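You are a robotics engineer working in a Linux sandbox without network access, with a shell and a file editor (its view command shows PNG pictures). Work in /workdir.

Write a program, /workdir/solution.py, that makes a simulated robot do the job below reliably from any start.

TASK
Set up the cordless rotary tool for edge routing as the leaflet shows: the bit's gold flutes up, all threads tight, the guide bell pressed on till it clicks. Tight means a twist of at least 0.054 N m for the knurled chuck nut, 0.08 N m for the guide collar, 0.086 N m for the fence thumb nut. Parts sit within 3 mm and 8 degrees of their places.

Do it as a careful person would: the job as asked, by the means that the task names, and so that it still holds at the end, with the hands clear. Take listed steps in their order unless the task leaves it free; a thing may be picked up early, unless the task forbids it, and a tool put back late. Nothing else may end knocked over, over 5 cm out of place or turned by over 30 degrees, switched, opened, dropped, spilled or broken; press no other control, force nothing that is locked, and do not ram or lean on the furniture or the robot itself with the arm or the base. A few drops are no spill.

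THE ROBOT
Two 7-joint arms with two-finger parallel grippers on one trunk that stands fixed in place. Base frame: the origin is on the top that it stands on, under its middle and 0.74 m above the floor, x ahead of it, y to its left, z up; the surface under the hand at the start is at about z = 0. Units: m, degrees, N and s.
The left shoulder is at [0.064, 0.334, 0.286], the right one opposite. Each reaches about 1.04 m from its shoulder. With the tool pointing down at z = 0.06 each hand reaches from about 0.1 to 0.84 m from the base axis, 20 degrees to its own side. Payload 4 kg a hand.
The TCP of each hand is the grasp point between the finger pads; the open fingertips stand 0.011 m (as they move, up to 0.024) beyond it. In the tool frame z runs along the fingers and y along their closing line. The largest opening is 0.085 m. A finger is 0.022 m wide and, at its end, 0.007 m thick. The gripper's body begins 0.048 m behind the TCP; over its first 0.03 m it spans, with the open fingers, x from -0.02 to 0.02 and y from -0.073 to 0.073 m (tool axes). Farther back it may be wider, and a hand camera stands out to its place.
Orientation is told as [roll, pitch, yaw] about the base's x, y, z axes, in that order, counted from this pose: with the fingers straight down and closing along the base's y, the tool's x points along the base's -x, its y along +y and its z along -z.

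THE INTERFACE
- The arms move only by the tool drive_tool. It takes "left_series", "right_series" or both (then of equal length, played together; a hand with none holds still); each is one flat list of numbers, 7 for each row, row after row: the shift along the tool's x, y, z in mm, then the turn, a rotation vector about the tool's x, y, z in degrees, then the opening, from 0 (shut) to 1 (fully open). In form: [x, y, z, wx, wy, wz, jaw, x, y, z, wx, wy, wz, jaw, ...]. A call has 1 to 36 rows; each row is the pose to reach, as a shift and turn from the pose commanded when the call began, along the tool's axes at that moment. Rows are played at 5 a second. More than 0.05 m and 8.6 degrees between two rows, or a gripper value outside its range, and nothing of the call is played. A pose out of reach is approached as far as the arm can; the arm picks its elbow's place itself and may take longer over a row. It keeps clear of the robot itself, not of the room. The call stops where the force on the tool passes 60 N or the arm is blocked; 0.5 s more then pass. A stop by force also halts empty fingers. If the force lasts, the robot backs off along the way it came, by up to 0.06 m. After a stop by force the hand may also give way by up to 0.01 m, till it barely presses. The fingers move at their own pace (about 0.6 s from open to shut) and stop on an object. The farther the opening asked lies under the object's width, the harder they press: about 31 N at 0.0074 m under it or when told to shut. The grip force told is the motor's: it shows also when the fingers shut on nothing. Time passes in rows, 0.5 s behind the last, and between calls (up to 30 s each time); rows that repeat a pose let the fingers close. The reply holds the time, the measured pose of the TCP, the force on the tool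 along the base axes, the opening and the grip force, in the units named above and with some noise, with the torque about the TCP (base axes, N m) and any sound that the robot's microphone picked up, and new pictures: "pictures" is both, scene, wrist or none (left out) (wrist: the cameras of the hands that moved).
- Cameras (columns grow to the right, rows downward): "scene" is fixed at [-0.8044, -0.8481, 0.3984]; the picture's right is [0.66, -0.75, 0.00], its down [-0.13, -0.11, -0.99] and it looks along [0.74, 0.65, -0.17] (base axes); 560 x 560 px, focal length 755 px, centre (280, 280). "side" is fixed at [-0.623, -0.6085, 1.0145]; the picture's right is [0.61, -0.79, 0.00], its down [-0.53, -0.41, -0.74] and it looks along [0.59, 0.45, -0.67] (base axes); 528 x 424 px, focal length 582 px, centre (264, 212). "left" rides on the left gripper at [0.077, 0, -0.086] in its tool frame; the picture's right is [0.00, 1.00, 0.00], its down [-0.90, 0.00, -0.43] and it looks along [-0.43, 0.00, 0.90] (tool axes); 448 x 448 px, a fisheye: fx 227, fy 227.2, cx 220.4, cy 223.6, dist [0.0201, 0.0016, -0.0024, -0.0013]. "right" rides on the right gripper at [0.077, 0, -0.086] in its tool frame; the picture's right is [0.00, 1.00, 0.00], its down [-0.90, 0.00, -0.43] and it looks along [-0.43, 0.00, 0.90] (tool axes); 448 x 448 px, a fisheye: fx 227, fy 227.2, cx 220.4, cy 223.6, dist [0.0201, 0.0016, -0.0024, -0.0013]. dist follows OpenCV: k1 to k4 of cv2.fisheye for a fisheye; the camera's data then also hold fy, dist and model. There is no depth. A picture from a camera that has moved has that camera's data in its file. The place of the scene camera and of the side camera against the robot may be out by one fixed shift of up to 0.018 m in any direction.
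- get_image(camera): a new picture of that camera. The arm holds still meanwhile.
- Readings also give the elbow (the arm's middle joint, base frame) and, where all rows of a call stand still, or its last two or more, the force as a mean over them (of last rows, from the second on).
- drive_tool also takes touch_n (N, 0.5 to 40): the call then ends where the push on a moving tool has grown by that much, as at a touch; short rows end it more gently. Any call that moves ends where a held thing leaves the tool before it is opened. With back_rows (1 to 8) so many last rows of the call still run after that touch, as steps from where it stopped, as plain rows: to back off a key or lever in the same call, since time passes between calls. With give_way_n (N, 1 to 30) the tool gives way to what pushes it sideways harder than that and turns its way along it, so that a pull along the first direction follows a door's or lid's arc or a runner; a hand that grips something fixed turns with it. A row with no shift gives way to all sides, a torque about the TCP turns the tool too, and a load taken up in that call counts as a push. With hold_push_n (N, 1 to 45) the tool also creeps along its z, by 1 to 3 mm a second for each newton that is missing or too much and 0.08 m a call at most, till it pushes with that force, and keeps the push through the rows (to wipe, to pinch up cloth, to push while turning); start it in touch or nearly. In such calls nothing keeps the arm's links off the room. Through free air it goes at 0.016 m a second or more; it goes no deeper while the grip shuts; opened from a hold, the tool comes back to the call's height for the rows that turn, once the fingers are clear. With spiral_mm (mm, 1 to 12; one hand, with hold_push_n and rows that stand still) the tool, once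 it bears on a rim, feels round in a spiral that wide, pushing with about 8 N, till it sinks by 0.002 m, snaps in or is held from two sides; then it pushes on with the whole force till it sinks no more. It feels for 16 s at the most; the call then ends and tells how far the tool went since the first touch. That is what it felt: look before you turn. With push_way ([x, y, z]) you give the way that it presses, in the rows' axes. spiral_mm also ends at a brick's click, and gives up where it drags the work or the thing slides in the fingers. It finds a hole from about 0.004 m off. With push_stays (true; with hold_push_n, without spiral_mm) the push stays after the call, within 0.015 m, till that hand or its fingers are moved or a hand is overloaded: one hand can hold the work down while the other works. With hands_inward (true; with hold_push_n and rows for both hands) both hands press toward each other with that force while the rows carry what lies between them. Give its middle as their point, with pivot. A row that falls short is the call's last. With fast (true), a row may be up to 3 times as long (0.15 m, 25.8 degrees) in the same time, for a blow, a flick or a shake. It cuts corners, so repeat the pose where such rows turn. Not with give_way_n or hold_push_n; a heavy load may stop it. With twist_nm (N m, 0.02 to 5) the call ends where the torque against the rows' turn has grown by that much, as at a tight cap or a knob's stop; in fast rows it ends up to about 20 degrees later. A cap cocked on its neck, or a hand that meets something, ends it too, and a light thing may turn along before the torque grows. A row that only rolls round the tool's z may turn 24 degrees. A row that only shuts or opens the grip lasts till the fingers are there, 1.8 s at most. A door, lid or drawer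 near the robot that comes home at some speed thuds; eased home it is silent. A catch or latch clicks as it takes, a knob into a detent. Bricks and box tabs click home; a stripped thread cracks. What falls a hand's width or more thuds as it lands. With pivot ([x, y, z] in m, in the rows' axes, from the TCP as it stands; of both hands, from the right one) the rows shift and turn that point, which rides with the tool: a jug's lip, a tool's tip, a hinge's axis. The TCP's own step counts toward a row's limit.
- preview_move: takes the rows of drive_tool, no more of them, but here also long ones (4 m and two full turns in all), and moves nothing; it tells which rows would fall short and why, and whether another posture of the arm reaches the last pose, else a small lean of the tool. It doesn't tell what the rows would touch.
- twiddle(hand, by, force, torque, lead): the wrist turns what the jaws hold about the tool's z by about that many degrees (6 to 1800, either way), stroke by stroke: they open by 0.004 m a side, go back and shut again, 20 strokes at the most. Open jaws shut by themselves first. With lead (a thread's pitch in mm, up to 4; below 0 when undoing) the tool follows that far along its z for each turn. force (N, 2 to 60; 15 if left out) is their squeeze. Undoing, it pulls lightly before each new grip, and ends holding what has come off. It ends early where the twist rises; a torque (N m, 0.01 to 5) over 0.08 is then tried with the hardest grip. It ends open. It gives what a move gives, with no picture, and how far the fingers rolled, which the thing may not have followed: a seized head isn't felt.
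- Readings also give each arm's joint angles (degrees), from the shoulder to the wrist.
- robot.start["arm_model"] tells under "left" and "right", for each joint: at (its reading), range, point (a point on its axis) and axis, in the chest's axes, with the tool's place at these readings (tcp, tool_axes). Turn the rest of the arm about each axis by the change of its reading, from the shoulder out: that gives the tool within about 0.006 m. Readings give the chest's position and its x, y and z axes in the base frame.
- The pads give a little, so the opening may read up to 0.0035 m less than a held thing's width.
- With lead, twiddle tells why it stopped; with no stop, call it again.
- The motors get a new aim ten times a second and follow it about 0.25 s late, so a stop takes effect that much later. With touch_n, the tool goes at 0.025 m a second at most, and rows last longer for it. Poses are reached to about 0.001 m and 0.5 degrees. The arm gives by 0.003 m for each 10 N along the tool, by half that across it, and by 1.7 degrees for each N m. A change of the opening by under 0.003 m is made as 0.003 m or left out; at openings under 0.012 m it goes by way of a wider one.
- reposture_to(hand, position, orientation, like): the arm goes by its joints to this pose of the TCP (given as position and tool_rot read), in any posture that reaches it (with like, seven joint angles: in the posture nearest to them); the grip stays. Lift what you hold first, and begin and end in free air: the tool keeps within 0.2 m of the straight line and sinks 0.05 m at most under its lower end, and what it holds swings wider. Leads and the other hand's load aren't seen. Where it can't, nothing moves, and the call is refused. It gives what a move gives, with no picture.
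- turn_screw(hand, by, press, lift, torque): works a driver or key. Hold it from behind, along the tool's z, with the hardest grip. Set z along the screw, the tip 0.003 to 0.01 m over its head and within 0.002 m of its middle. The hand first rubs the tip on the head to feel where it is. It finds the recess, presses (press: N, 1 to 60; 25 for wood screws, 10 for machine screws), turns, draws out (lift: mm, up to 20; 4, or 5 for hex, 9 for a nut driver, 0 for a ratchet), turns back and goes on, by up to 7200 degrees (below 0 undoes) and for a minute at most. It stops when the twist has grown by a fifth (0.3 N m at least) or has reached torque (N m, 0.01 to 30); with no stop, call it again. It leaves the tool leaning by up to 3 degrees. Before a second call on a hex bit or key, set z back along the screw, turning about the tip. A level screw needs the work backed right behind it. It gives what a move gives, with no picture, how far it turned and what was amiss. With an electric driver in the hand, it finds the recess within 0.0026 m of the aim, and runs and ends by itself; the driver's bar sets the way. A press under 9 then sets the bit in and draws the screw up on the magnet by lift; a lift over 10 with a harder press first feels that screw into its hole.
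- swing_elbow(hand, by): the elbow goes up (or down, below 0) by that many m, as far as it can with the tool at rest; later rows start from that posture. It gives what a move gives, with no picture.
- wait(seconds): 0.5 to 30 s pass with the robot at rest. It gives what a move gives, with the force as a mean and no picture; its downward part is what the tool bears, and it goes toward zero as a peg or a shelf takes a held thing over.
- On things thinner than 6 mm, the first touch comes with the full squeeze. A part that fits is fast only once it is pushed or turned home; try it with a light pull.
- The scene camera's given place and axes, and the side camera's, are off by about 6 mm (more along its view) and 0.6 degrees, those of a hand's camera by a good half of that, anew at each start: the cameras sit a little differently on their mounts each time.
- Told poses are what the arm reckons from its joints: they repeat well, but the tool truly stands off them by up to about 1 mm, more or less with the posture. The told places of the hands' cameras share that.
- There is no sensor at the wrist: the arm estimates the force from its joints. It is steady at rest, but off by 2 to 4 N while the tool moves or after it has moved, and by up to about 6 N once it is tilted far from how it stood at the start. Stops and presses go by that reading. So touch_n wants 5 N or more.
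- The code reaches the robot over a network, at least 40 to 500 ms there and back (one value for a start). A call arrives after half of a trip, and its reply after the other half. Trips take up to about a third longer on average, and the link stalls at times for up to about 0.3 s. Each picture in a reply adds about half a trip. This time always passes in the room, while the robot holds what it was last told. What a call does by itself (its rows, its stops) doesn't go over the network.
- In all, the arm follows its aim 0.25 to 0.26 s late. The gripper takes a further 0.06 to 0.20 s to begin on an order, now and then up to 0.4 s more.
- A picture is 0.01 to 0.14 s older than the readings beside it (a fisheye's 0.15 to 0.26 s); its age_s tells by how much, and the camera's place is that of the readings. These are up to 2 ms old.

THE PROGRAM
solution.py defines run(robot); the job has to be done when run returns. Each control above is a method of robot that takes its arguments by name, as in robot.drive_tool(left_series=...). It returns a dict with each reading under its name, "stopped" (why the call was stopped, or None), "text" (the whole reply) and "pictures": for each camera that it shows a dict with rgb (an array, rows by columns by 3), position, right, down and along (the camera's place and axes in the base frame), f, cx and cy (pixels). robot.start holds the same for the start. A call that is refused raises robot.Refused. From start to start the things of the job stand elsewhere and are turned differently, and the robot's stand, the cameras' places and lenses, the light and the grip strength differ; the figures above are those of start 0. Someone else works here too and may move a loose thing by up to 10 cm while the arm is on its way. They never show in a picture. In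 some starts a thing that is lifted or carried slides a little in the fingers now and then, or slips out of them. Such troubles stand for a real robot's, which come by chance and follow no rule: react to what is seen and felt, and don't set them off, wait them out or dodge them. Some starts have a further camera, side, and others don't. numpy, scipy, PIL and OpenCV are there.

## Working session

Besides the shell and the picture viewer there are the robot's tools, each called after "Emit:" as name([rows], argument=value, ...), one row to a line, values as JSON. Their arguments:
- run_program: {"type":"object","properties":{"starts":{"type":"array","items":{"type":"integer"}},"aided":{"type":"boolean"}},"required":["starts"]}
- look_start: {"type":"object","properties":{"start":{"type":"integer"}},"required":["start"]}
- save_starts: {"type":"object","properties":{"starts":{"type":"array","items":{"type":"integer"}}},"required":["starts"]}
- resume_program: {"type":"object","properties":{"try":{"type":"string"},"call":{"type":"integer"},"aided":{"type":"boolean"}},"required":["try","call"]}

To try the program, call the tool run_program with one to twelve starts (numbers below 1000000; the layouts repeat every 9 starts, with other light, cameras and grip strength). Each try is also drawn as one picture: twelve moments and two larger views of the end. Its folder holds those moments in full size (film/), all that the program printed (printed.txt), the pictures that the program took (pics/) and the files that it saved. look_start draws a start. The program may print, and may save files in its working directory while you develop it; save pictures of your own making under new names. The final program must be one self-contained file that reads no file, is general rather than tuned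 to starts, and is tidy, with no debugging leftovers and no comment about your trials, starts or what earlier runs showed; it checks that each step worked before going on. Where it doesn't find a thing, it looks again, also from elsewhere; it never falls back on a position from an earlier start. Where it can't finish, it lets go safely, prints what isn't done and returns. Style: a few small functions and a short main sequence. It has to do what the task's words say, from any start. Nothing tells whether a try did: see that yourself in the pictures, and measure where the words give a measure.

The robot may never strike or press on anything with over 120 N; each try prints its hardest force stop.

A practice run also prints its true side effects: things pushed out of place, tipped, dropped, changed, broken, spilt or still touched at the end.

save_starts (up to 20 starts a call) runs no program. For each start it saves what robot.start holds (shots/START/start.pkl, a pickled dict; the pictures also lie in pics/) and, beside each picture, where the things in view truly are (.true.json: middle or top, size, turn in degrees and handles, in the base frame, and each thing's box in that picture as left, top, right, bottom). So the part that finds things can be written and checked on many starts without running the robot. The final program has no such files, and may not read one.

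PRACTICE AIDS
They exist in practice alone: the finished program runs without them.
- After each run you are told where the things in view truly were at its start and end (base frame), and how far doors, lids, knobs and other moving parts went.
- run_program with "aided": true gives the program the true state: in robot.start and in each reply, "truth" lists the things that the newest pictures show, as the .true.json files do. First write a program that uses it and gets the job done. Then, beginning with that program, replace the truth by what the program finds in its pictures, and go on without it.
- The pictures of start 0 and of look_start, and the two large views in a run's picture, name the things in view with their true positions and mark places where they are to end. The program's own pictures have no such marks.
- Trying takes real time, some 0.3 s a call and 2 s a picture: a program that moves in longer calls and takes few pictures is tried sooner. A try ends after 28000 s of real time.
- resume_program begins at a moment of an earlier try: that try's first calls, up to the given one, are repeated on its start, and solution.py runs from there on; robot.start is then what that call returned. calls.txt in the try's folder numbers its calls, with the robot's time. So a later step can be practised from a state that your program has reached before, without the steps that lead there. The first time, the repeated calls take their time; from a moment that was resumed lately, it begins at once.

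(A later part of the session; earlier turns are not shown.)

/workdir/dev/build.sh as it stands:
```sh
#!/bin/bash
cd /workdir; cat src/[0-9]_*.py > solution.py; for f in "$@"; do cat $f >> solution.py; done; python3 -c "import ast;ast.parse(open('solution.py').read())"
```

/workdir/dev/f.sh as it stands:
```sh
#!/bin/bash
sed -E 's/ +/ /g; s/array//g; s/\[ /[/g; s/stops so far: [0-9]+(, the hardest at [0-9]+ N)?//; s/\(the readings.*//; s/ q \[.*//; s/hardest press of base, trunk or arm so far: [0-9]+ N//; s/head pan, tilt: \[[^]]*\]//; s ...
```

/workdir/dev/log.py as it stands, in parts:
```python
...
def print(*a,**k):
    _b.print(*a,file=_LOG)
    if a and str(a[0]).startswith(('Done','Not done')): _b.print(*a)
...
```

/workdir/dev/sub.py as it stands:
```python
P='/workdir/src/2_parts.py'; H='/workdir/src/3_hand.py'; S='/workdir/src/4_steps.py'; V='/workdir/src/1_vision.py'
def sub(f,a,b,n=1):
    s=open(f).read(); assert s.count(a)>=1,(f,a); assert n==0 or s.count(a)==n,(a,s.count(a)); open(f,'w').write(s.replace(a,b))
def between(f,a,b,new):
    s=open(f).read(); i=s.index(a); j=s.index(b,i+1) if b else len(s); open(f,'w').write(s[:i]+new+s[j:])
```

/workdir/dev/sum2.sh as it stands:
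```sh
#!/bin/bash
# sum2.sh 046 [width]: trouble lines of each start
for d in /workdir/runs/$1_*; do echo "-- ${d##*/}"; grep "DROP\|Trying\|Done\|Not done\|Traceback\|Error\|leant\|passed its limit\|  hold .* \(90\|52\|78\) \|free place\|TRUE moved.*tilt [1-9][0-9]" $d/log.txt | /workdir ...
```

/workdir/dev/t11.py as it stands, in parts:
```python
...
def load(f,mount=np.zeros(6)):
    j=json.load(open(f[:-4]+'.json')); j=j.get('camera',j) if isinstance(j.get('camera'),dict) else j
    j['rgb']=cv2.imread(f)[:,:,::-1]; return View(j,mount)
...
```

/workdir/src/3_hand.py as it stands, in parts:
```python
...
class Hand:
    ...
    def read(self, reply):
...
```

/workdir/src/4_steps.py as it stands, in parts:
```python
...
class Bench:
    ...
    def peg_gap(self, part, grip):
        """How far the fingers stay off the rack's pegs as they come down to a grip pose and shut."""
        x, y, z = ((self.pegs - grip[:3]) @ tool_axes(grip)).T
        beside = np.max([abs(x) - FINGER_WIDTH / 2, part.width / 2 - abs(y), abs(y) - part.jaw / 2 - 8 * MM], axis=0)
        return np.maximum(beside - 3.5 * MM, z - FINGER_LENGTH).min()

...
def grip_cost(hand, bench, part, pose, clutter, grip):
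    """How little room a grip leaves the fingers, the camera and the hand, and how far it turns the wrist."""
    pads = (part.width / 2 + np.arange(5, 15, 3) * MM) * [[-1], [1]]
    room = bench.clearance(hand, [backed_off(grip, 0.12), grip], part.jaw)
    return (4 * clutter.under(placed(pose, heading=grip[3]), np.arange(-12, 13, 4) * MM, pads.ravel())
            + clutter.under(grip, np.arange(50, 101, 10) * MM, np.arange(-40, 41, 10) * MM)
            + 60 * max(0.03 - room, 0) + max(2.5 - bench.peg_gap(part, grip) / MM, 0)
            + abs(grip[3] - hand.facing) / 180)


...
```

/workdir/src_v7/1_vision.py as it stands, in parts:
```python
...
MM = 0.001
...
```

Emit:
run_program(starts=[56,49,40,25,41])

```text
start 56: the program ran to its end; ended at 91 s after 53 calls; force stops 0; side effects: none; picture: runs/062_start56/film.png
truly, at the start (base frame, m): collet middle [0.155, 0.08, 0.023], turned -90.0 degrees; fluted trimming bit middle [0.155, 0.13, 0.041], turned -90.0 degrees; edge fence middle [0.26, -0.335, 0.009], turned -70.0 degrees; knurled chuck nut middle [0.153, 0.165, 0.023], turned -100.0 degrees; guide collar middle [0.029, 0.106, 0.017], turned -91.0 degrees; guide bell middle [0.272, -0.203, 0.036], turned -94.0 degrees; fence thumb nut middle [0.129, -0.213, 0.007], turned -98.0 degrees; fence thumb nut middle [-0.03, -0.251, 0.007], turned -72.0 degrees; sander leaflet middle [0.339, -0.65, 0.133], turned -90.0 degrees; edge guide leaflet middle [0.301, 0.15, 0.133], turned -93.0 degrees; cordless rotary tool middle [0.125, -0.05, 0.087], turned -90.0 degrees; worn sanding sleeve middle [0.125, -0.74, 0.117], turned -90.0 degrees; scrap tray middle [0.115, -0.52, 0.015], turned -90.0 degrees
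truly, at the end (base frame, m): collet middle [0.155, 0.08, 0.023], turned -90.0 degrees; fluted trimming bit middle [0.155, 0.13, 0.041], turned -90.0 degrees; edge fence middle [0.26, -0.335, 0.009], turned -70.0 degrees; knurled chuck nut middle [0.153, 0.165, 0.023], turned -100.0 degrees; guide collar middle [0.029, 0.106, 0.017], turned -91.0 degrees; guide bell middle [0.272, -0.203, 0.036], turned -94.0 degrees; fence thumb nut middle [0.129, -0.213, 0.007], turned -98.0 degrees; fence thumb nut middle [-0.03, -0.251, 0.007], turned -72.0 degrees; cordless rotary tool middle [0.125, -0.05, 0.087], turned -90.0 degrees; worn sanding sleeve middle [0.125, -0.74, 0.117], turned -90.0 degrees; edge guide leaflet middle [0.301, 0.15, 0.133], turned -93.0 degrees; new rubber drum middle [0.145, -0.91, 0.03], turned -90.0 degrees; sander leaflet middle [0.339, -0.65, 0.133], turned -90.0 degrees

start 49: the program ran to its end; ended at 90 s after 53 calls; force stops 0; side effects: none; picture: runs/062_start49/film.png
truly, at the start (base frame, m): collet middle [0.155, 0.13, 0.023], turned -90.0 degrees; fluted trimming bit middle [0.155, 0.18, 0.041], turned -90.0 degrees; edge fence middle [0.256, -0.209, 0.009], turned -95.0 degrees; knurled chuck nut middle [0.141, 0.235, 0.023], turned -90.0 degrees; guide collar middle [0.034, 0.123, 0.017], turned -96.0 degrees; guide bell middle [0.15, -0.155, 0.036], turned -111.0 degrees; fence thumb nut middle [0.008, -0.13, 0.007], turned -103.0 degrees; fence thumb nut middle [0.014, -0.088, 0.007], turned -81.0 degrees; edge guide leaflet middle [0.333, 0.119, 0.133], turned -91.0 degrees; cordless rotary tool middle [0.125, 0.0, 0.087], turned -90.0 degrees
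truly, at the end (base frame, m): collet middle [0.155, 0.13, 0.023], turned -90.0 degrees; fluted trimming bit middle [0.155, 0.18, 0.041], turned -90.0 degrees; edge fence middle [0.256, -0.209, 0.009], turned -95.0 degrees; knurled chuck nut middle [0.141, 0.235, 0.023], turned -90.0 degrees; guide collar middle [0.034, 0.123, 0.017], turned -96.0 degrees; guide bell middle [0.15, -0.155, 0.036], turned -111.0 degrees; fence thumb nut middle [0.008, -0.13, 0.007], turned -103.0 degrees; fence thumb nut middle [0.014, -0.088, 0.007], turned -81.0 degrees; cordless rotary tool middle [0.125, 0.0, 0.087], turned -90.0 degrees; worn sanding sleeve middle [0.125, -0.69, 0.117], turned -90.0 degrees; edge guide leaflet middle [0.333, 0.119, 0.133], turned -91.0 degrees; new rubber drum middle [0.145, -0.86, 0.03], turned -90.0 degrees

start 40: the program ran to its end; ended at 94 s after 53 calls; force stops 0; side effects: none; picture: runs/062_start40/film.png
truly, at the start (base frame, m): collet middle [0.155, 0.13, 0.023], turned -90.0 degrees; fluted trimming bit middle [0.155, 0.18, 0.041], turned -90.0 degrees; edge fence middle [0.256, -0.209, 0.009], turned -95.0 degrees; knurled chuck nut middle [0.141, 0.235, 0.023], turned -90.0 degrees; guide collar middle [0.034, 0.123, 0.017], turned -96.0 degrees; guide bell middle [0.15, -0.155, 0.036], turned -111.0 degrees; fence thumb nut middle [0.008, -0.13, 0.007], turned -104.0 degrees; fence thumb nut middle [0.014, -0.088, 0.007], turned -81.0 degrees; edge guide leaflet middle [0.333, 0.119, 0.133], turned -91.0 degrees; cordless rotary tool middle [0.125, 0.0, 0.087], turned -90.0 degrees; sander leaflet middle [0.339, -0.6, 0.133], turned -90.0 degrees
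truly, at the end (base frame, m): fluted trimming bit middle [0.155, 0.18, 0.041], turned -90.0 degrees; edge fence middle [0.256, -0.209, 0.009], turned -95.0 degrees; knurled chuck nut middle [0.141, 0.235, 0.023], turned -90.0 degrees; guide collar middle [0.034, 0.123, 0.017], turned -96.0 degrees; guide bell middle [0.15, -0.155, 0.036], turned -111.0 degrees; fence thumb nut middle [0.008, -0.13, 0.007], turned -104.0 degrees; fence thumb nut middle [0.014, -0.088, 0.007], turned -81.0 degrees; cordless rotary tool middle [0.125, 0.0, 0.087], turned -90.0 degrees; worn sanding sleeve middle [0.125, -0.69, 0.117], turned -90.0 degrees; edge guide leaflet middle [0.333, 0.119, 0.133], turned -91.0 degrees; new rubber drum middle [0.145, -0.86, 0.03], turned -90.0 degrees

start 25: the program ran to its end; ended at 91 s after 53 calls; force stops 0; side effects: none; picture: runs/062_start25/film.png
truly, at the start (base frame, m): collet middle [0.155, 0.08, 0.023], turned -90.0 degrees; fluted trimming bit middle [0.155, 0.13, 0.041], turned -90.0 degrees; edge fence middle [0.29, -0.298, 0.009], turned -112.0 degrees; knurled chuck nut middle [0.164, 0.167, 0.023], turned -89.0 degrees; guide collar middle [0.091, 0.151, 0.017], turned -86.0 degrees; guide bell middle [0.173, -0.202, 0.036], turned -92.0 degrees; fence thumb nut middle [0.058, -0.183, 0.007], turned -91.0 degrees; fence thumb nut middle [0.024, -0.252, 0.007], turned -70.0 degrees; edge guide leaflet middle [0.313, 0.086, 0.133], turned -82.0 degrees; sander leaflet middle [0.339, -0.65, 0.133], turned -90.0 degrees; cordless rotary tool middle [0.125, -0.05, 0.087], turned -90.0 degrees
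truly, at the end (base frame, m): collet middle [0.155, 0.08, 0.023], turned -90.0 degrees; fluted trimming bit middle [0.155, 0.13, 0.041], turned -90.0 degrees; edge fence middle [0.29, -0.298, 0.009], turned -112.0 degrees; knurled chuck nut middle [0.164, 0.167, 0.023], turned -89.0 degrees; guide collar middle [0.091, 0.151, 0.017], turned -86.0 degrees; guide bell middle [0.173, -0.202, 0.036], turned -92.0 degrees; fence thumb nut middle [0.058, -0.183, 0.007], turned -91.0 degrees; fence thumb nut middle [0.024, -0.252, 0.007], turned -70.0 degrees; cordless rotary tool middle [0.125, -0.05, 0.087], turned -90.0 degrees; worn sanding sleeve middle [0.125, -0.74, 0.117], turned -90.0 degrees; edge guide leaflet middle [0.313, 0.086, 0.133], turned -82.0 degrees; new rubber drum middle [0.145, -0.91, 0.03], turned -90.0 degrees; sander leaflet middle [0.339, -0.65, 0.133], turned -90.0 degrees

start 41: the program ran to its end; ended at 106 s after 53 calls; force stops 0; side effects: none; picture: runs/062_start41/film.png
truly, at the start (base frame, m): collet middle [0.155, 0.08, 0.023], turned -90.0 degrees; fluted trimming bit middle [0.155, 0.13, 0.041], turned -90.0 degrees; edge fence middle [0.228, -0.331, 0.009], turned -72.0 degrees; knurled chuck nut middle [0.165, 0.177, 0.023], turned -88.0 degrees; guide collar middle [0.087, 0.149, 0.017], turned -114.0 degrees; guide bell middle [0.211, -0.179, 0.036], turned -99.0 degrees; fence thumb nut middle [0.012, -0.135, 0.007], turned -110.0 degrees; fence thumb nut middle [0.05, -0.111, 0.007], turned -95.0 degrees; edge guide leaflet middle [0.307, 0.139, 0.133], turned -85.0 degrees; cordless rotary tool middle [0.125, -0.05, 0.087], turned -90.0 degrees; sander leaflet middle [0.339, -0.65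, 0.133], turned -90.0 degrees
truly, at the end (base frame, m): collet middle [0.155, 0.08, 0.023], turned -90.0 degrees; fluted trimming bit middle [0.155, 0.13, 0.041], turned -90.0 degrees; edge fence middle [0.228, -0.331, 0.009], turned -72.0 degrees; knurled chuck nut middle [0.165, 0.177, 0.023], turned -88.0 degrees; guide collar middle [0.087, 0.149, 0.017], turned -114.0 degrees; guide bell middle [0.211, -0.179, 0.036], turned -99.0 degrees; fence thumb nut middle [0.012, -0.135, 0.007], turned -110.0 degrees; fence thumb nut middle [0.05, -0.111, 0.007], turned -95.0 degrees; cordless rotary tool middle [0.125, -0.05, 0.087], turned -90.0 degrees; edge guide leaflet middle [0.307, 0.139, 0.133], turned -85.0 degrees; new rubber drum middle [0.145, -0.91, 0.03], turned -90.0 degrees; sander leaflet middle [0.339, -0.65, 0.133], turned -90.0 degrees
```

```bash
cd /workdir && grep -v "^  tri\|^maxrss" runs/062_start56/log.txt | dev/f.sh 150; for s in 49 40 25 41; do echo "-- $s"; grep "spot\|!\|pegs\|Trace\|SHORT\|^\[" runs/062_start$s/log.txt | dev/f.sh 150; grep "^rep" runs/062_start$s/log.txt | sed -n '5,9p'| dev/f.sh 100; done
```

```text
rep [208.7 168.9 409.6 -180 0.2] [57 -13 6 99 2 94 130] 2.4
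rep [229.8 159.6 410.3 -130.1 -0.2] [47 -10 2 96 0 94 85] 5.4
rep [59.7 569.7 409.6 -0.1 -0 ] [-85 -10 4 97 1 94 89] 12.0
rep [59.7 750.7 410 -0.1 -0 ] [-89 15 2 70 0 95 91] 13.9
rep [238.3 -467.7 409.5 -180.1 0.2] [-31 -12 5 98 1 94 -144] 15.7
rep [230 -160 410.1 129.8 0.1] [44 -10 -1 96 0 94 85] 27.9
 spot #14 tool stand 2 [124.94 -48.26 46 -90 ] 0.69
 spot #41 rack 2 [156.28 129.75 12 -90 ] 0.98
 pegs [155.45 80.4 23 ] [155.38 130.4 23 ] [155.31 180.4 23 ] -89.92057099450639
[125.38 -49.76 166.99 -90 ]
rep [110.5 -119.1 410.4 180.3 -0 ] [61 -14 -10 99 -2 94 109] 69.5
rep [230.3 -159.8 410.1 129.8 0 ] [45 -10 0 96 0 94 85] 71.4
rep [59.8 -570.1 410 0.1 0.1] [-85 -10 4 97 1 93 89] 77.9
rep [60 -750 409.9 0.1 0.1] [-89 15 2 71 0 95 91] 79.8
rep [61.7 553.2 410.2 -0.1 -0 ] [-86 -12 2 98 0 94 89] 81.8
rep [229.8 160.2 409.8 -130 0 ] [42 -10 -2 97 0 93 86] 88.2
-- 49
 spot #14 tool stand 2 [124.37 -0.02 46 -90 ] 0.72
 spot #41 rack 2 [155.15 179.91 12 -90 ] 0.98
 pegs [154.72 130.28 23 ] [154.75 180.28 23 ] [154.77 230.28 23 ] -90.02832258757687
[125.08 0.75 166.97 -90 ]
rep [260 -233.9 410 180.1 0 ] [96 -23 42 99 15 98 126] 16.3
rep [230.1 -160.1 410.1 130 -0.1] [45 -10 0 96 0 94 86] 19.5
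rep [103.9 -117.9 409.8 179.9 -0 ] [64 -13 -10 99 -2 94 106] 67.8
rep [229.8 -159.9 410.3 129.7 -0.1] [47 -10 2 96 0 94 84] 70.0
rep [59.8 -569.8 409.4 0.1 -0 ] [-85 -10 4 97 1 94 89] 76.7
-- 40
 spot #14 tool stand 2 [122.48 -2.41 46 -90 ] 0.67
 spot #41 rack 2 [154.9 180.81 12 -90 ] 0.97
 pegs [154.22 129.91 23 ] [154.09 179.91 23 ] [153.95 229.91 23 ] -89.84450484604001
[124.81 0.18 167.01 -90 ]
rep [277.1 -279.3 410.1 180.2 0.1] [-14 -13 -19 98 -4 94 175] 17.5
rep [229.6 -160.1 410.1 130.2 0 ] [42 -10 -2 96 0 94 86] 22.9
rep [102.6 -117.7 410.2 179.9 0.2] [64 -14 -10 99 -2 94 106] 71.9
rep [230 -160.5 410 129.8 -0.1] [47 -10 2 97 0 93 85] 73.9
rep [59.8 -569.9 409.7 0.2 -0.3] [-85 -10 4 97 0 94 90] 80.7
-- 25
 spot #14 tool stand 2 [122.7 -51.42 46 -90 ] 0.70
 spot #41 rack 2 [155.23 128.12 12 -90 ] 0.98
 pegs [155.06 78.89 23 ] [154.98 128.89 23 ] [154.89 178.89 23 ] -89.9062753486591
[125.25 -50.64 166.99 -90 ]
rep [281.4 -367.5 410.1 -180 -0 ] [-118 -39 -44 97 -28 111 -109] 15.8
rep [230 -160.3 410.1 130 -0.1] [43 -10 -1 96 0 94 86] 26.4
rep [110.9 -119.5 410.4 179.8 -0.2] [59 -14 -12 99 -3 94 109] 69.8
rep [229.9 -160 410.2 130.1 -0.1] [44 -10 -1 97 0 93 86] 71.8
rep [60.1 -570.1 409.8 0.1 0.2] [-83 -10 6 97 1 94 88] 78.3
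-- 41
 spot #14 tool stand 2 [116.46 -52.07 46 -90 ] 0.62
 spot #41 rack 2 [156.63 129.98 12 -90 ] 0.98
 pegs [155.43 80 23 ] [155.44 130 23 ] [155.46 180 23 ] -90.01895361197779
[125.29 -49.91 167.05 -90 ]
rep [280.8 -370.4 410.1 -180 0.1] [-10 -12 0 98 0 94 -169] 16.3
rep [230.1 -159.8 409.7 129.9 -0.1] [47 -10 2 96 0 94 85] 30.0
rep [109.8 -119.1 410.5 180.2 0.1] [62 -14 -10 99 -2 94 108] 82.2
rep [230 -159.7 409.1 129.8 0.1] [46 -10 1 96 0 94 85] 84.3
rep [60.1 -569.9 409.8 -0.1 -0.3] [-85 -10 4 97 0 94 89] 91.0
```

```bash
cd /workdir && python3 - <<'E'
exec(open('dev/sub.py').read())
sub(S,'max(2.5 - bench.peg_gap(part, grip) / MM, 0)','max(4 - bench.peg_gap(part, grip) / MM, 0)')
E
dev/build.sh dev/log.py; awk 'length>120{print FILENAME": "FNR}' src/*.py; rm -rf src_v7; cp -r src src_v7
```

```text
(no output)
```

Emit:
run_program(starts=[57,58,59,60,61,62,63,64,65,66,67,68])

```text
start 57: the program ran to its end; ended at 1403 s after 573 calls; force stops 0; side effects: none; picture: runs/063_start57/film.png
truly, at the start (base frame, m): collet middle [0.155, 0.08, 0.023], turned -90.0 degrees; fluted trimming bit middle [0.155, 0.13, 0.041], turned -90.0 degrees; edge fence middle [0.266, -0.3, 0.009], turned -76.0 degrees; knurled chuck nut middle [0.161, 0.157, 0.023], turned -94.0 degrees; guide collar middle [0.064, 0.118, 0.017], turned -86.0 degrees; guide bell middle [0.132, -0.179, 0.036], turned -94.0 degrees; fence thumb nut middle [0.058, -0.206, 0.007], turned -110.0 degrees; fence thumb nut middle [-0.011, -0.187, 0.007], turned -78.0 degrees; sander leaflet middle [0.339, -0.65, 0.133], turned -90.0 degrees; edge guide leaflet middle [0.295, 0.155, 0.133], turned -91.0 degrees; cordless rotary tool middle [0.125, -0.05, 0.087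], turned -90.0 degrees; scrap tray middle [0.115, -0.52, 0.015], turned -90.0 degrees; worn sanding sleeve middle [0.125, -0.74, 0.117], turned -90.0 degrees
truly, at the end (base frame, m): edge fence middle [0.125, -0.082, 0.215], turned -90.0 degrees; knurled chuck nut middle [0.125, -0.05, 0.169], turned -32.0 degrees; guide collar middle [0.125, -0.05, 0.158], turned -25.0 degrees; guide bell middle [0.125, -0.063, 0.189], turned -89.0 degrees; fence thumb nut middle [0.105, -0.095, 0.223], turned 6.0 degrees; fence thumb nut middle [0.145, -0.095, 0.223], turned -76.0 degrees; cordless rotary tool middle [0.125, -0.05, 0.087], turned -89.0 degrees; edge guide leaflet middle [0.295, 0.155, 0.133], turned -91.0 degrees; new rubber drum middle [0.145, -0.91, 0.03], turned -90.0 degrees; sander leaflet middle [0.339, -0.65, 0.133], turned -90.0 degrees
Done: the tool is set up for edge routing.

start 58: the program ran to its end; ended at 1581 s after 703 calls; force stops 0; side effects: none; picture: runs/063_start58/film.png
truly, at the start (base frame, m): collet middle [0.155, 0.13, 0.023], turned -90.0 degrees; fluted trimming bit middle [0.155, 0.18, 0.041], turned -90.0 degrees; edge fence middle [0.256, -0.209, 0.009], turned -95.0 degrees; knurled chuck nut middle [0.141, 0.235, 0.023], turned -90.0 degrees; guide collar middle [0.034, 0.123, 0.017], turned -96.0 degrees; guide bell middle [0.15, -0.155, 0.036], turned -111.0 degrees; fence thumb nut middle [0.008, -0.13, 0.007], turned -103.0 degrees; fence thumb nut middle [0.014, -0.088, 0.007], turned -81.0 degrees; edge guide leaflet middle [0.333, 0.119, 0.133], turned -91.0 degrees; sander leaflet middle [0.339, -0.6, 0.133], turned -90.0 degrees; cordless rotary tool middle [0.125, 0.0, 0.087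], turned -90.0 degrees
truly, at the end (base frame, m): fluted trimming bit middle [0.125, 0.0, 0.183], turned -90.0 degrees; edge fence middle [0.125, -0.032, 0.215], turned -91.0 degrees; knurled chuck nut middle [0.125, 0.0, 0.169], turned -134.0 degrees; guide collar middle [0.125, 0.0, 0.158], turned -52.0 degrees; guide bell middle [0.125, -0.013, 0.189], turned -90.0 degrees; fence thumb nut middle [0.144, -0.045, 0.223], turned -135.0 degrees; fence thumb nut middle [0.104, -0.045, 0.223], turned -105.0 degrees; cordless rotary tool middle [0.125, 0.0, 0.087], turned -90.0 degrees; worn sanding sleeve middle [0.125, -0.69, 0.117], turned -90.0 degrees; edge guide leaflet middle [0.333, 0.119, 0.133], turned -91.0 degrees; new rubber drum middle [0.145, -0.86, 0.03], turned -90.0 degrees
Done: the tool is set up for edge routing.

start 59: the program ran to its end; ended at 1451 s after 608 calls; force stops 0; side effects: none; picture: runs/063_start59/film.png
truly, at the start (base frame, m): collet middle [0.155, 0.08, 0.023], turned -90.0 degrees; fluted trimming bit middle [0.155, 0.13, 0.041], turned -90.0 degrees; edge fence middle [0.228, -0.331, 0.009], turned -72.0 degrees; knurled chuck nut middle [0.165, 0.177, 0.023], turned -88.0 degrees; guide collar middle [0.087, 0.149, 0.017], turned -114.0 degrees; guide bell middle [0.211, -0.179, 0.036], turned -99.0 degrees; fence thumb nut middle [0.012, -0.135, 0.007], turned -110.0 degrees; fence thumb nut middle [0.05, -0.111, 0.007], turned -95.0 degrees; edge guide leaflet middle [0.307, 0.139, 0.133], turned -85.0 degrees; cordless rotary tool middle [0.125, -0.05, 0.087], turned -90.0 degrees; sander leaflet middle [0.339, -0.65, 0.133], turned -90.0 degrees; scrap tray middle [0.115, -0.52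, 0.015], turned -90.0 degrees
truly, at the end (base frame, m): edge fence middle [0.125, -0.082, 0.215], turned -89.0 degrees; knurled chuck nut middle [0.125, -0.05, 0.169], turned -72.0 degrees; guide collar middle [0.125, -0.05, 0.158], turned -113.0 degrees; guide bell middle [0.125, -0.064, 0.189], turned -90.0 degrees; fence thumb nut middle [0.145, -0.095, 0.223], turned -106.0 degrees; fence thumb nut middle [0.105, -0.095, 0.223], turned -105.0 degrees; cordless rotary tool middle [0.125, -0.05, 0.087], turned -89.0 degrees; edge guide leaflet middle [0.307, 0.139, 0.133], turned -85.0 degrees; new rubber drum middle [0.145, -0.91, 0.03], turned -90.0 degrees; sander leaflet middle [0.339, -0.65, 0.133], turned -90.0 degrees
Done: the tool is set up for edge routing.

start 60: the program ran to its end; ended at 2852 s after 6374 calls; force stops 0; side effects: none; picture: runs/063_start60/film.png
truly, at the start (base frame, m): collet middle [0.155, 0.08, 0.023], turned -90.0 degrees; fluted trimming bit middle [0.155, 0.13, 0.041], turned -90.0 degrees; edge fence middle [0.16, -0.338, 0.009], turned -104.0 degrees; knurled chuck nut middle [0.164, 0.19, 0.023], turned -85.0 degrees; guide collar middle [0.01, 0.093, 0.017], turned -102.0 degrees; guide bell middle [0.227, -0.228, 0.036], turned -114.0 degrees; fence thumb nut middle [0.088, -0.151, 0.007], turned -123.0 degrees; fence thumb nut middle [-0.045, -0.201, 0.007], turned -107.0 degrees; edge guide leaflet middle [0.311, 0.096, 0.133], turned -86.0 degrees; sander leaflet middle [0.339, -0.65, 0.133], turned -90.0 degrees; cordless rotary tool middle [0.125, -0.05, 0.087], turned -90.0 degrees; worn sanding sleeve middle [0.125, -0.74, 0.117], turned -90.0 degrees
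truly, at the end (base frame, m): fluted trimming bit middle [0.125, -0.05, 0.183], turned -92.0 degrees; edge fence middle [0.125, -0.082, 0.215], turned -90.0 degrees; knurled chuck nut middle [0.125, -0.05, 0.169], turned -128.0 degrees; guide collar middle [0.125, -0.05, 0.158], turned -13.0 degrees; guide bell middle [0.125, -0.063, 0.189], turned -90.0 degrees; fence thumb nut middle [0.145, -0.095, 0.223], turned -107.0 degrees; fence thumb nut middle [-0.066, -0.28, 0.007], turned -94.0 degrees; cordless rotary tool middle [0.125, -0.05, 0.087], turned -89.0 degrees; worn sanding sleeve middle [0.125, -0.74, 0.117], turned -90.0 degrees; scrap tray middle [0.115, -0.52, 0.015], turned -90.0 degrees; new rubber drum middle [0.145, -0.91, 0.03], turned -90.0 degrees; sander leaflet middle [0.339, -0.65, 0.133], turned -90.0 degrees
Not done: second thumb nut, and the steps after it (the thumb nut could not be put in its place).

start 61: the program ran to its end; ended at 1471 s after 655 calls; force stops 0; side effects: none; picture: runs/063_start61/film.png
truly, at the start (base frame, m): collet middle [0.155, 0.08, 0.023], turned -90.0 degrees; fluted trimming bit middle [0.155, 0.13, 0.041], turned -90.0 degrees; edge fence middle [0.29, -0.298, 0.009], turned -112.0 degrees; knurled chuck nut middle [0.164, 0.167, 0.023], turned -89.0 degrees; guide collar middle [0.091, 0.151, 0.017], turned -86.0 degrees; guide bell middle [0.173, -0.202, 0.036], turned -92.0 degrees; fence thumb nut middle [0.058, -0.183, 0.007], turned -91.0 degrees; fence thumb nut middle [0.024, -0.252, 0.007], turned -70.0 degrees; edge guide leaflet middle [0.313, 0.086, 0.133], turned -82.0 degrees; cordless rotary tool middle [0.125, -0.05, 0.087], turned -90.0 degrees
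truly, at the end (base frame, m): fluted trimming bit middle [0.125, -0.05, 0.183], turned -87.0 degrees; edge fence middle [0.125, -0.081, 0.215], turned -90.0 degrees; knurled chuck nut middle [0.125, -0.05, 0.169], turned -43.0 degrees; guide collar middle [0.125, -0.05, 0.158], turned -85.0 degrees; guide bell middle [0.125, -0.063, 0.189], turned -90.0 degrees; fence thumb nut middle [0.145, -0.095, 0.223], turned -54.0 degrees; fence thumb nut middle [0.105, -0.095, 0.223], turned -49.0 degrees; cordless rotary tool middle [0.125, -0.05, 0.087], turned -89.0 degrees; worn sanding sleeve middle [0.125, -0.74, 0.117], turned -90.0 degrees; edge guide leaflet middle [0.313, 0.086, 0.133], turned -82.0 degrees; new rubber drum middle [0.145, -0.91, 0.03], turned -90.0 degrees; sander leaflet middle [0.339, -0.65, 0.133], turned -90.0 degrees
Done: the tool is set up for edge routing.

start 62: the program ran to its end; ended at 1392 s after 657 calls; force stops 0; side effects: none; picture: runs/063_start62/film.png
truly, at the start (base frame, m): collet middle [0.155, 0.08, 0.023], turned -90.0 degrees; fluted trimming bit middle [0.155, 0.13, 0.041], turned -90.0 degrees; edge fence middle [0.28, -0.203, 0.009], turned -76.0 degrees; knurled chuck nut middle [0.148, 0.156, 0.023], turned -91.0 degrees; guide collar middle [0.055, 0.103, 0.017], turned -70.0 degrees; guide bell middle [0.178, -0.221, 0.036], turned -92.0 degrees; fence thumb nut middle [0.093, -0.186, 0.007], turned -108.0 degrees; fence thumb nut middle [-0.025, -0.122, 0.007], turned -112.0 degrees; edge guide leaflet middle [0.303, 0.159, 0.133], turned -96.0 degrees; cordless rotary tool middle [0.125, -0.05, 0.087], turned -90.0 degrees
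truly, at the end (base frame, m): edge fence middle [0.126, -0.082, 0.215], turned -87.0 degrees; guide collar middle [0.125, -0.05, 0.158], turned 6.0 degrees; guide bell middle [0.126, -0.064, 0.189], turned -87.0 degrees; fence thumb nut middle [0.107, -0.096, 0.223], turned -176.0 degrees; fence thumb nut middle [0.147, -0.094, 0.223], turned -127.0 degrees; cordless rotary tool middle [0.125, -0.05, 0.087], turned -89.0 degrees; worn sanding sleeve middle [0.125, -0.74, 0.117], turned -90.0 degrees; edge guide leaflet middle [0.303, 0.159, 0.133], turned -96.0 degrees; new rubber drum middle [0.145, -0.91, 0.03], turned -90.0 degrees; sander leaflet middle [0.339, -0.65, 0.133], turned -90.0 degrees
Done: the tool is set up for edge routing.

start 63: the program ran to its end; ended at 1647 s after 739 calls; force stops 0; side effects: none; picture: runs/063_start63/film.png
truly, at the start (base frame, m): fluted trimming bit middle [0.155, 0.13, 0.041], turned -90.0 degrees; edge fence middle [0.3, -0.306, 0.009], turned -117.0 degrees; knurled chuck nut middle [0.166, 0.168, 0.023], turned -89.0 degrees; guide collar middle [0.065, 0.132, 0.017], turned -57.0 degrees; guide bell middle [0.162, -0.203, 0.036], turned -87.0 degrees; fence thumb nut middle [0.037, -0.115, 0.007], turned -107.0 degrees; fence thumb nut middle [0.08, -0.207, 0.007], turned -65.0 degrees; edge guide leaflet middle [0.311, 0.076, 0.133], turned -97.0 degrees; cordless rotary tool middle [0.125, -0.05, 0.087], turned -90.0 degrees
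truly, at the end (base frame, m): edge fence middle [0.124, -0.082, 0.215], turned -91.0 degrees; knurled chuck nut middle [0.125, -0.05, 0.169], turned -44.0 degrees; guide collar middle [0.125, -0.05, 0.158], turned -72.0 degrees; guide bell middle [0.125, -0.064, 0.189], turned -91.0 degrees; fence thumb nut middle [0.104, -0.095, 0.223], turned -87.0 degrees; fence thumb nut middle [0.144, -0.095, 0.223], turned 139.0 degrees; cordless rotary tool middle [0.125, -0.05, 0.087], turned -90.0 degrees; edge guide leaflet middle [0.311, 0.076, 0.133], turned -97.0 degrees; new rubber drum middle [0.145, -0.91, 0.03], turned -90.0 degrees; sander leaflet middle [0.339, -0.65, 0.133], turned -90.0 degrees
Done: the tool is set up for edge routing.

start 64: the program ran to its end; ended at 1310 s after 621 calls; force stops 0; side effects: none; picture: runs/063_start64/film.png
truly, at the start (base frame, m): collet middle [0.155, 0.08, 0.023], turned -90.0 degrees; fluted trimming bit middle [0.155, 0.13, 0.041], turned -90.0 degrees; edge fence middle [0.268, -0.243, 0.009], turned -59.0 degrees; knurled chuck nut middle [0.163, 0.188, 0.023], turned -95.0 degrees; guide collar middle [0.079, 0.12, 0.017], turned -119.0 degrees; guide bell middle [0.17, -0.224, 0.036], turned -68.0 degrees; fence thumb nut middle [0.081, -0.196, 0.007], turned -103.0 degrees; fence thumb nut middle [0.027, -0.14, 0.007], turned -103.0 degrees; edge guide leaflet middle [0.341, 0.106, 0.133], turned -88.0 degrees; sander leaflet middle [0.339, -0.65, 0.133], turned -90.0 degrees; cordless rotary tool middle [0.125, -0.05, 0.087], turned -90.0 degrees; scrap tray middle [0.115, -0.52, 0.015], turned -90.0 degrees
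truly, at the end (base frame, m): fluted trimming bit middle [0.125, -0.05, 0.183], turned -95.0 degrees; edge fence middle [0.127, -0.082, 0.215], turned -88.0 degrees; knurled chuck nut middle [0.125, -0.05, 0.169], turned -146.0 degrees; guide collar middle [0.125, -0.05, 0.158], turned -148.0 degrees; guide bell middle [0.125, -0.064, 0.189], turned -88.0 degrees; fence thumb nut middle [0.146, -0.095, 0.223], turned 8.0 degrees; fence thumb nut middle [0.106, -0.096, 0.223], turned -86.0 degrees; cordless rotary tool middle [0.125, -0.05, 0.087], turned -89.0 degrees; edge guide leaflet middle [0.341, 0.106, 0.133], turned -88.0 degrees; new rubber drum middle [0.145, -0.91, 0.03], turned -90.0 degrees; sander leaflet middle [0.339, -0.65, 0.133], turned -90.0 degrees
Done: the tool is set up for edge routing.

start 65: the program ran to its end; ended at 1491 s after 747 calls; force stops 0; side effects: none; picture: runs/063_start65/film.png
truly, at the start (base frame, m): collet middle [0.155, 0.08, 0.023], turned -90.0 degrees; fluted trimming bit middle [0.155, 0.13, 0.041], turned -90.0 degrees; edge fence middle [0.26, -0.335, 0.009], turned -70.0 degrees; knurled chuck nut middle [0.153, 0.165, 0.023], turned -100.0 degrees; guide collar middle [0.029, 0.106, 0.017], turned -91.0 degrees; guide bell middle [0.272, -0.203, 0.036], turned -94.0 degrees; fence thumb nut middle [0.129, -0.213, 0.007], turned -98.0 degrees; fence thumb nut middle [-0.03, -0.251, 0.007], turned -72.0 degrees; sander leaflet middle [0.339, -0.65, 0.133], turned -90.0 degrees; edge guide leaflet middle [0.301, 0.15, 0.133], turned -93.0 degrees; cordless rotary tool middle [0.125, -0.05, 0.087], turned -90.0 degrees
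truly, at the end (base frame, m): edge fence middle [0.125, -0.082, 0.215], turned -89.0 degrees; knurled chuck nut middle [0.125, -0.05, 0.169], turned -10.0 degrees; guide collar middle [0.125, -0.05, 0.158], turned -16.0 degrees; guide bell middle [0.125, -0.064, 0.189], turned -89.0 degrees; fence thumb nut middle [0.105, -0.096, 0.223], turned 131.0 degrees; fence thumb nut middle [0.145, -0.095, 0.223], turned -85.0 degrees; cordless rotary tool middle [0.125, -0.05, 0.087], turned -89.0 degrees; worn sanding sleeve middle [0.125, -0.74, 0.117], turned -90.0 degrees; edge guide leaflet middle [0.301, 0.15, 0.133], turned -93.0 degrees; new rubber drum middle [0.145, -0.91, 0.03], turned -90.0 degrees; sander leaflet middle [0.34, -0.655, 0.133], turned -90.0 degrees
Done: the tool is set up for edge routing.

start 66: the program ran to its end; ended at 1288 s after 604 calls; force stops 0; side effects: none; picture: runs/063_start66/film.png
truly, at the start (base frame, m): collet middle [0.155, 0.08, 0.023], turned -90.0 degrees; fluted trimming bit middle [0.155, 0.13, 0.041], turned -90.0 degrees; edge fence middle [0.266, -0.3, 0.009], turned -76.0 degrees; knurled chuck nut middle [0.161, 0.157, 0.023], turned -94.0 degrees; guide collar middle [0.064, 0.118, 0.017], turned -86.0 degrees; guide bell middle [0.132, -0.179, 0.036], turned -94.0 degrees; fence thumb nut middle [0.058, -0.206, 0.007], turned -110.0 degrees; fence thumb nut middle [-0.011, -0.187, 0.007], turned -78.0 degrees; edge guide leaflet middle [0.295, 0.155, 0.133], turned -91.0 degrees; cordless rotary tool middle [0.125, -0.05, 0.087], turned -90.0 degrees; sander leaflet middle [0.339, -0.65, 0.133], turned -90.0 degrees; scrap tray middle [0.115, -0.52, 0.015], turned -90.0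 degrees
truly, at the end (base frame, m): edge fence middle [0.125, -0.082, 0.215], turned -89.0 degrees; knurled chuck nut middle [0.125, -0.05, 0.169], turned -26.0 degrees; guide collar middle [0.125, -0.05, 0.158], turned -19.0 degrees; guide bell middle [0.125, -0.063, 0.189], turned -89.0 degrees; fence thumb nut middle [0.105, -0.095, 0.223], turned 22.0 degrees; fence thumb nut middle [0.145, -0.095, 0.223], turned -59.0 degrees; cordless rotary tool middle [0.125, -0.05, 0.087], turned -89.0 degrees; worn sanding sleeve middle [0.125, -0.74, 0.117], turned -90.0 degrees; edge guide leaflet middle [0.295, 0.155, 0.133], turned -91.0 degrees; new rubber drum middle [0.145, -0.91, 0.03], turned -90.0 degrees; sander leaflet middle [0.339, -0.65, 0.133], turned -90.0 degrees
Done: the tool is set up for edge routing.

start 67: the program ran to its end; ended at 1345 s after 639 calls; force stops 0; side effects: none; picture: runs/063_start67/film.png
truly, at the start (base frame, m): fluted trimming bit middle [0.155, 0.18, 0.041], turned -90.0 degrees; edge fence middle [0.256, -0.209, 0.009], turned -95.0 degrees; knurled chuck nut middle [0.141, 0.235, 0.023], turned -90.0 degrees; guide collar middle [0.034, 0.123, 0.017], turned -96.0 degrees; guide bell middle [0.15, -0.155, 0.036], turned -111.0 degrees; fence thumb nut middle [0.008, -0.13, 0.007], turned -104.0 degrees; fence thumb nut middle [0.014, -0.088, 0.007], turned -81.0 degrees; edge guide leaflet middle [0.333, 0.119, 0.133], turned -91.0 degrees; cordless rotary tool middle [0.125, 0.0, 0.087], turned -90.0 degrees
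truly, at the end (base frame, m): edge fence middle [0.125, -0.032, 0.215], turned -90.0 degrees; knurled chuck nut middle [0.125, 0.0, 0.169], turned -135.0 degrees; guide collar middle [0.125, 0.0, 0.158], turned -48.0 degrees; guide bell middle [0.125, -0.014, 0.189], turned -90.0 degrees; fence thumb nut middle [0.145, -0.045, 0.223], turned -110.0 degrees; fence thumb nut middle [0.105, -0.045, 0.223], turned -101.0 degrees; cordless rotary tool middle [0.125, 0.0, 0.087], turned -89.0 degrees; worn sanding sleeve middle [0.125, -0.69, 0.117], turned -90.0 degrees; edge guide leaflet middle [0.333, 0.119, 0.133], turned -91.0 degrees; new rubber drum middle [0.145, -0.86, 0.03], turned -90.0 degrees
Done: the tool is set up for edge routing.

start 68: the program ran to its end; ended at 1321 s after 622 calls; force stops 0; side effects: none; picture: runs/063_start68/film.png
truly, at the start (base frame, m): collet middle [0.155, 0.08, 0.023], turned -90.0 degrees; fluted trimming bit middle [0.155, 0.13, 0.041], turned -90.0 degrees; edge fence middle [0.228, -0.331, 0.009], turned -72.0 degrees; knurled chuck nut middle [0.165, 0.177, 0.023], turned -88.0 degrees; guide collar middle [0.087, 0.149, 0.017], turned -114.0 degrees; guide bell middle [0.211, -0.179, 0.036], turned -99.0 degrees; fence thumb nut middle [0.012, -0.135, 0.007], turned -110.0 degrees; fence thumb nut middle [0.05, -0.111, 0.007], turned -95.0 degrees; edge guide leaflet middle [0.307, 0.139, 0.133], turned -85.0 degrees; cordless rotary tool middle [0.125, -0.05, 0.087], turned -90.0 degrees; sander leaflet middle [0.339, -0.65, 0.133], turned -90.0 degrees; scrap tray middle [0.115, -0.52, 0.015], turned -90.0 degrees
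truly, at the end (base frame, m): edge fence middle [0.125, -0.081, 0.215], turned -91.0 degrees; knurled chuck nut middle [0.125, -0.05, 0.169], turned -72.0 degrees; guide collar middle [0.125, -0.05, 0.158], turned -114.0 degrees; guide bell middle [0.125, -0.063, 0.189], turned -90.0 degrees; fence thumb nut middle [0.105, -0.095, 0.223], turned -102.0 degrees; fence thumb nut middle [0.145, -0.095, 0.223], turned -103.0 degrees; cordless rotary tool middle [0.125, -0.05, 0.087], turned -89.0 degrees; worn sanding sleeve middle [0.125, -0.74, 0.117], turned -90.0 degrees; edge guide leaflet middle [0.307, 0.139, 0.133], turned -85.0 degrees; new rubber drum middle [0.145, -0.91, 0.03], turned -90.0 degrees; sander leaflet middle [0.339, -0.65, 0.133], turned -90.0 degrees
Done: the tool is set up for edge routing.
```

```bash
cd /workdir; dev/sum2.sh 063 420; grep -n "second thumb" -A14 runs/063_start60/log.txt | dev/f.sh 200 | head -24; grep -c "cannot follow" runs/063_start60/log.txt
```

```text
-- 063_start57
Done: the tool is set up for edge routing.;

-- 063_start58
aside#271;Done: the tool is set up for edge routing.;

-- 063_start59
aside#524;Done: the tool is set up for edge routing.;

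-- 063_start60
aside#427;aside#519;the fingers missed the thumb nut.;the thumb nut is where the hand cannot get at it.;Not done: second thumb nut, and the steps after it (the thumb nut could not be put in its place).;

-- 063_start61
the fence is not where it should be.;aside#514;Done: the tool is set up for edge routing.;

-- 063_start62
something is in the way beside the chuck nut.;the thumb nut is not where it should be.;Done: the tool is set up for edge routing.;

-- 063_start63
the fence has been moved.;the thumb nut has slid in the fingers.;Done: the tool is set up for edge routing.;

-- 063_start64
the fence has been moved.;Done: the tool is set up for edge routing.;

-- 063_start65
the fence has been moved.;aside#479;aside#593;Done: the tool is set up for edge routing.;

-- 063_start66
Done: the tool is set up for edge routing.;

-- 063_start67
aside#202;the fence does not sit in its place.;Done: the tool is set up for edge routing.;

-- 063_start68
aside#474;Done: the tool is set up for edge routing.;

191:Step: second thumb nut
192- spot #652 thumb nut 2 [-64.47 -281.74 14 -90 ] 0.59
193- suspects #652 thumb nut [([-63.89, -280.74, 10.8 ])]
194- sight_fallen #661 thumb nut [-63.89 -280.74 10.8 ] (90, 0.0, ([-63.89, -278.73, 7.8 , 24 , 90 ]))
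198- ! #665 t=1317 l [-63.5 -231.1 141.1] [0.6, 2.7, 1.5] w 0.0853 left hand out of reach, approached as far as the arm can: row 2 (row 2: the arm would meet the other arm; short by 0.014 m and 0.0 de
199- SHORT [-63.89 -230.74 290 -55 0 ] [-63.5 -231.1 141.1] [104.0, 43.8, 3.5, 72.3, -2.8, 63.8, -45.3]
200- ! #666 t=1318 l [-63.6 -231 140.6] [0.6, 2.8, 1.5] w 0.0853 left hand out of reach, approached as far as the arm can: row 1 (row 1: the arm would meet the other arm; short by 0.03 m and 0.0 degre
201- SHORT [-63.89 -230.74 290 -55 0 ] [-63.6 -231 140.6] [104.0, 43.9, 3.5, 72.3, -2.8, 63.9, -45.3]
202- ! #668 t=1320 l [-31.1 -208.6 140.9] [0.9, 1.7, 0.5] w 0.0853 left hand out of reach, approached as far as the arm can: row 3 (row 3: the arm would meet the other arm; short by 0.032 m and 4.0 de
203- SHORT [90 -130 290 -90] [-31.1 -208.6 140.9] [98.8, 40.3, -1.5, 79.5, 1.4, 59.9, -38.2]
204- ! #671 t=1323 l [-31.2 -208.7 140.7] [0.9, 1.7, 0.4] w 0.0853 left hand out of reach, approached as far as the arm can: row 1 (row 1: the arm would meet the other arm; short by 0.029 m and 3.0 de
205- SHORT [200 -130 290 -90] [-31.2 -208.7 140.7] [98.8, 40.4, -1.5, 79.5, 1.4, 59.9, -38.2]
--
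6659:Not done: second thumb nut, and the steps after it (the thumb nut could not be put in its place).
6660- ! #6372 t=2850 l [-31.2 -208.7 140.7] [0.9, 1.3, 1.1] w 0.0853 left hand out of reach, approached as far as the arm can: row 1 (row 1: the arm would meet the other arm; short by 0.03 m and 0.0 d
6661- SHORT [-31.88 -207.41 350 -62.4 -0.4 ] [-31.2 -208.7 140.7] [98.8, 40.4, -1.5, 79.5, 1.4, 59.9, -38.2]
6662- ! #6373 t=2851 l [-31.2 -208.7 140.7] [0.9, 1.4, 1.0] w 0.0853 left hand out of reach, approached as far as the arm can: row 1 (row 1: the arm would meet the other arm; short by 0.03 m and 0.0 d
6663- SHORT [-31.88 -207.41 350 -62.4 -0.4 ] [-31.2 -208.7 140.7] [98.8, 40.4, -1.5, 79.5, 1.4, 59.9, -38.2]
6664-The left hand stays where it is: the left hand could not get to its place.
6665-maxrss MB 602 cpu 143
6347
```

```bash
cd /workdir && grep "Step: fence" -A40 runs/063_start65/log.txt | grep -v "tri\|shows" | dev/f.sh 170 | head -32; grep "cannot follow" runs/063_start60/log.txt | sed -E 's/.*z \[[^]]*\]//' | sed -E 's/[0-9.]+/N/g' | sort | uniq -c | sort -rn | head -5
```

```text
Step: fence
 spot #420 fence 2 [258.31 -332.56 10 -69 ] 0.95
 plan fence [258.31 -332.56 21 -69 0 ] [-104.0, -34.0]
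 not sighted #435 fence
Trying again: the fence has been moved.
 spot #448 fence 2 [-61.65 6.11 10 -96 ] 0.36
 spot #456 fence 2 [291.25 -390.75 10 -72 ] 0.95
 plan fence [289.67 -385.88 23.03 -72 -15 ] [-72.0]
 ease [289.11 -388.25 23.17 -70.59 -15 ] [289.3 -389.2 24 ]
 settle #475 [289.11 -388.25 23.17 -70.59 -15 ] miss [-0.31 0.05 0.23]
 shut 0.058 [288.8 -388.1 23.7] [0.4, -0.9, 0.1]
 hold fence 0.0 [1.64 0 14.49] lean -15.0
 free place #479 [209.03 -288.04 26.03 -70.59 -15 ]
 ease [209.03 -288.04 22.03 -70.59 -15 ] [209 -289 23.8]
 spot #496 fence 2 [211.56 -291.69 10 -72 ] 0.96
 plan fence [211.56 -291.69 21 -72 0 ] [-107.0, -37.0]
 ease [210.81 -294.07 21.63 -70.63 0 ] [210.3 -294.3 21.2]
 settle #516 [210.81 -294.07 21.63 -70.63 0 ] miss [-0.31 0.07 -0.53]
 shut 0.058 [210.4 -294.1 21.4] [-0.5, -0.8, 0.3]
 hold fence 0.0 [0.09 0 10.77] lean 0.0
 sight_held #520 fence [210.63 -293.73 40.8 -70.63 -1.04] expected [210.26 -294.27 41.03 -70.63]
 sight_held #527 fence [125.28 -81.95 252.23 -90.32 -1.07] expected [124.74 -82.41 252.53 -90.32]
 settle #529 [124.97 -82.23 251.7 -90.32 0 ] miss [-0.17 -0.17 0.1 ]
 ease [124.97 -82.23 224.7 -90.32 0 ] [124.7 -82.8 227.6]
 lower [-1.3, -0.6, 5.9] top [124.72 -82.89 216.83 -90.32]
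== #539 t 922.2 real 1134
Step: first thumb nut
 spot #549 thumb nut 2 [-31.26 -251.14 14 -90 ] 0.94
   1080  row N, N, N, N, N (row N: the arm would meet the other arm; short by N m and N degrees; another 
    928  row N, N, N, N, N, N, N, N, N, N (row N: the arm would meet the other arm; short by N m and N d
    742  row N, N, N, N, N, N, N, N, N, N, N (row N: the arm would meet the other arm; short by N m and N
    604  row N, N, N, N, N, N, N, N, N (row N: the arm would meet the other arm; short by N m and N degre
    532  row N, N, N, N, N, N, N, N, N, N, N, N (row N: the arm would meet the other arm; short by N m a
```

```bash
cd /workdir && sed -n '/Step: first thumb/,/Step: second/p' runs/063_start60/log.txt | grep -v "shows\|rolled\|^    q" | dev/f.sh 150 | head -48; grep -n "hold thumb\|plan thumb" runs/063_start60/log.txt | head; python3 - <<'E'
import json
for t in json.load(open('/workdir/shots/56/pics/000_right.true.json')):
    if isinstance(t,dict) and ('leaflet' in t['name'] or 'tray' in t['name']): print(t)
E
ls runs/063_start60/pics | tail -32 | grep png | tr '\n' ' '
```

```text
Step: first thumb nut
 spot #500 thumb nut 2 [87.42 -149.88 14 -90 ] 0.68
 plan thumb nut [83 -152.44 28.53 -150 15 ] [-150.0]
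 ease [84.66 -152.24 28.53 -150 15 ] [84.9 -152.1 29.2]
 settle #515 [84.66 -152.24 28.53 -150 15 ] miss [0.14 0.14 0.87]
 shut 0.0148 [84.8 -152.1 29.4] [1.0, 3.1, 0.8]
 hold thumb nut 0.0 [-0.74 0 16.15] lean 15.0
 free place #519 [44.85 -172.13 29.41 -150 15 ]
 ease [44.85 -172.13 25.41 -150 15 ] [45 -171.6 29.3]
 spot #537 thumb nut 2 [46.77 -169.87 14 -90 ] 0.71
 suspects #537 thumb nut [([-44.79, -201.28, 10.8 ]), ([47.21, -169.28, 10.8 ])]
 sight_fallen #546 thumb nut [-44.79 -201.28 10.8 ] (90, 0.0, ([-43.23, -200.49, 7.8 , 6 , 90 ]))
 plan thumb nut [-30.11 -199.11 26.38 6 27 ] [6.0]
 settle #567 [-30.11 -199.11 31.38 6 27 ] miss [0.01 0.31 0.42]
 ease [-30.11 -199.11 20.38 6 27 ] [-30 -199.2 25.7]
 shut 0.0 [-29.3 -200.3 26.5] [1.2, -0.1, 6.3]
Trying again: the fingers missed the thumb nut.
 spot #588 thumb nut 2 [48 -168.94 14 -90 ] 0.76
 plan thumb nut [48 -168.94 26.5 -120 0 ] [-155.0, -85.0]
 ease [47.98 -168.94 27 -120 0 ] [48 -168.9 26.4]
 settle #605 [47.98 -168.94 27 -120 0 ] miss [0.02 0.14 -0.8 ]
 shut 0.0159 [48 -168.8 26.2] [1.0, 1.8, 0.8]
 hold thumb nut 0.0 [0.13 0 11.7 ] lean 0.0
 settle #618 [145.24 -94.67 256.8 -90 0 ] miss [0.26 0.17 -0.6 ]
 ease [145.24 -94.67 242.8 -90 0 ] [145.2 -95.3 246.3]
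 lower [0.0, 2.7, 8.0] top [145.2 -95.41 234.6 -90 ]
== #642 t 1287.8 real 1594
Step: second thumb nut
144:  plan thumb nut [  83.   -152.44   28.53 -150.     15.  ] [-150.0]
150:    hold thumb nut 0.0 [-0.74  0.   16.15] lean 15.0
158:  plan thumb nut [ -30.11 -199.11   26.38    6.     27.  ] [6.0]
167:  plan thumb nut [  48.   -168.94   26.5  -120.      0.  ] [-155.0, -85.0]
173:    hold thumb nut 0.0 [ 0.13  0.   11.7 ] lean 0.0
6195_left.png 637_left.png 640_left.png 646_left.png 649_left.png 654_left.png 661_left.png 669_left.png 695_left.png 698_left.png 705_left.png 708_left.png 714_left.png 717_left.png 726_left.png 729_left.png 
```

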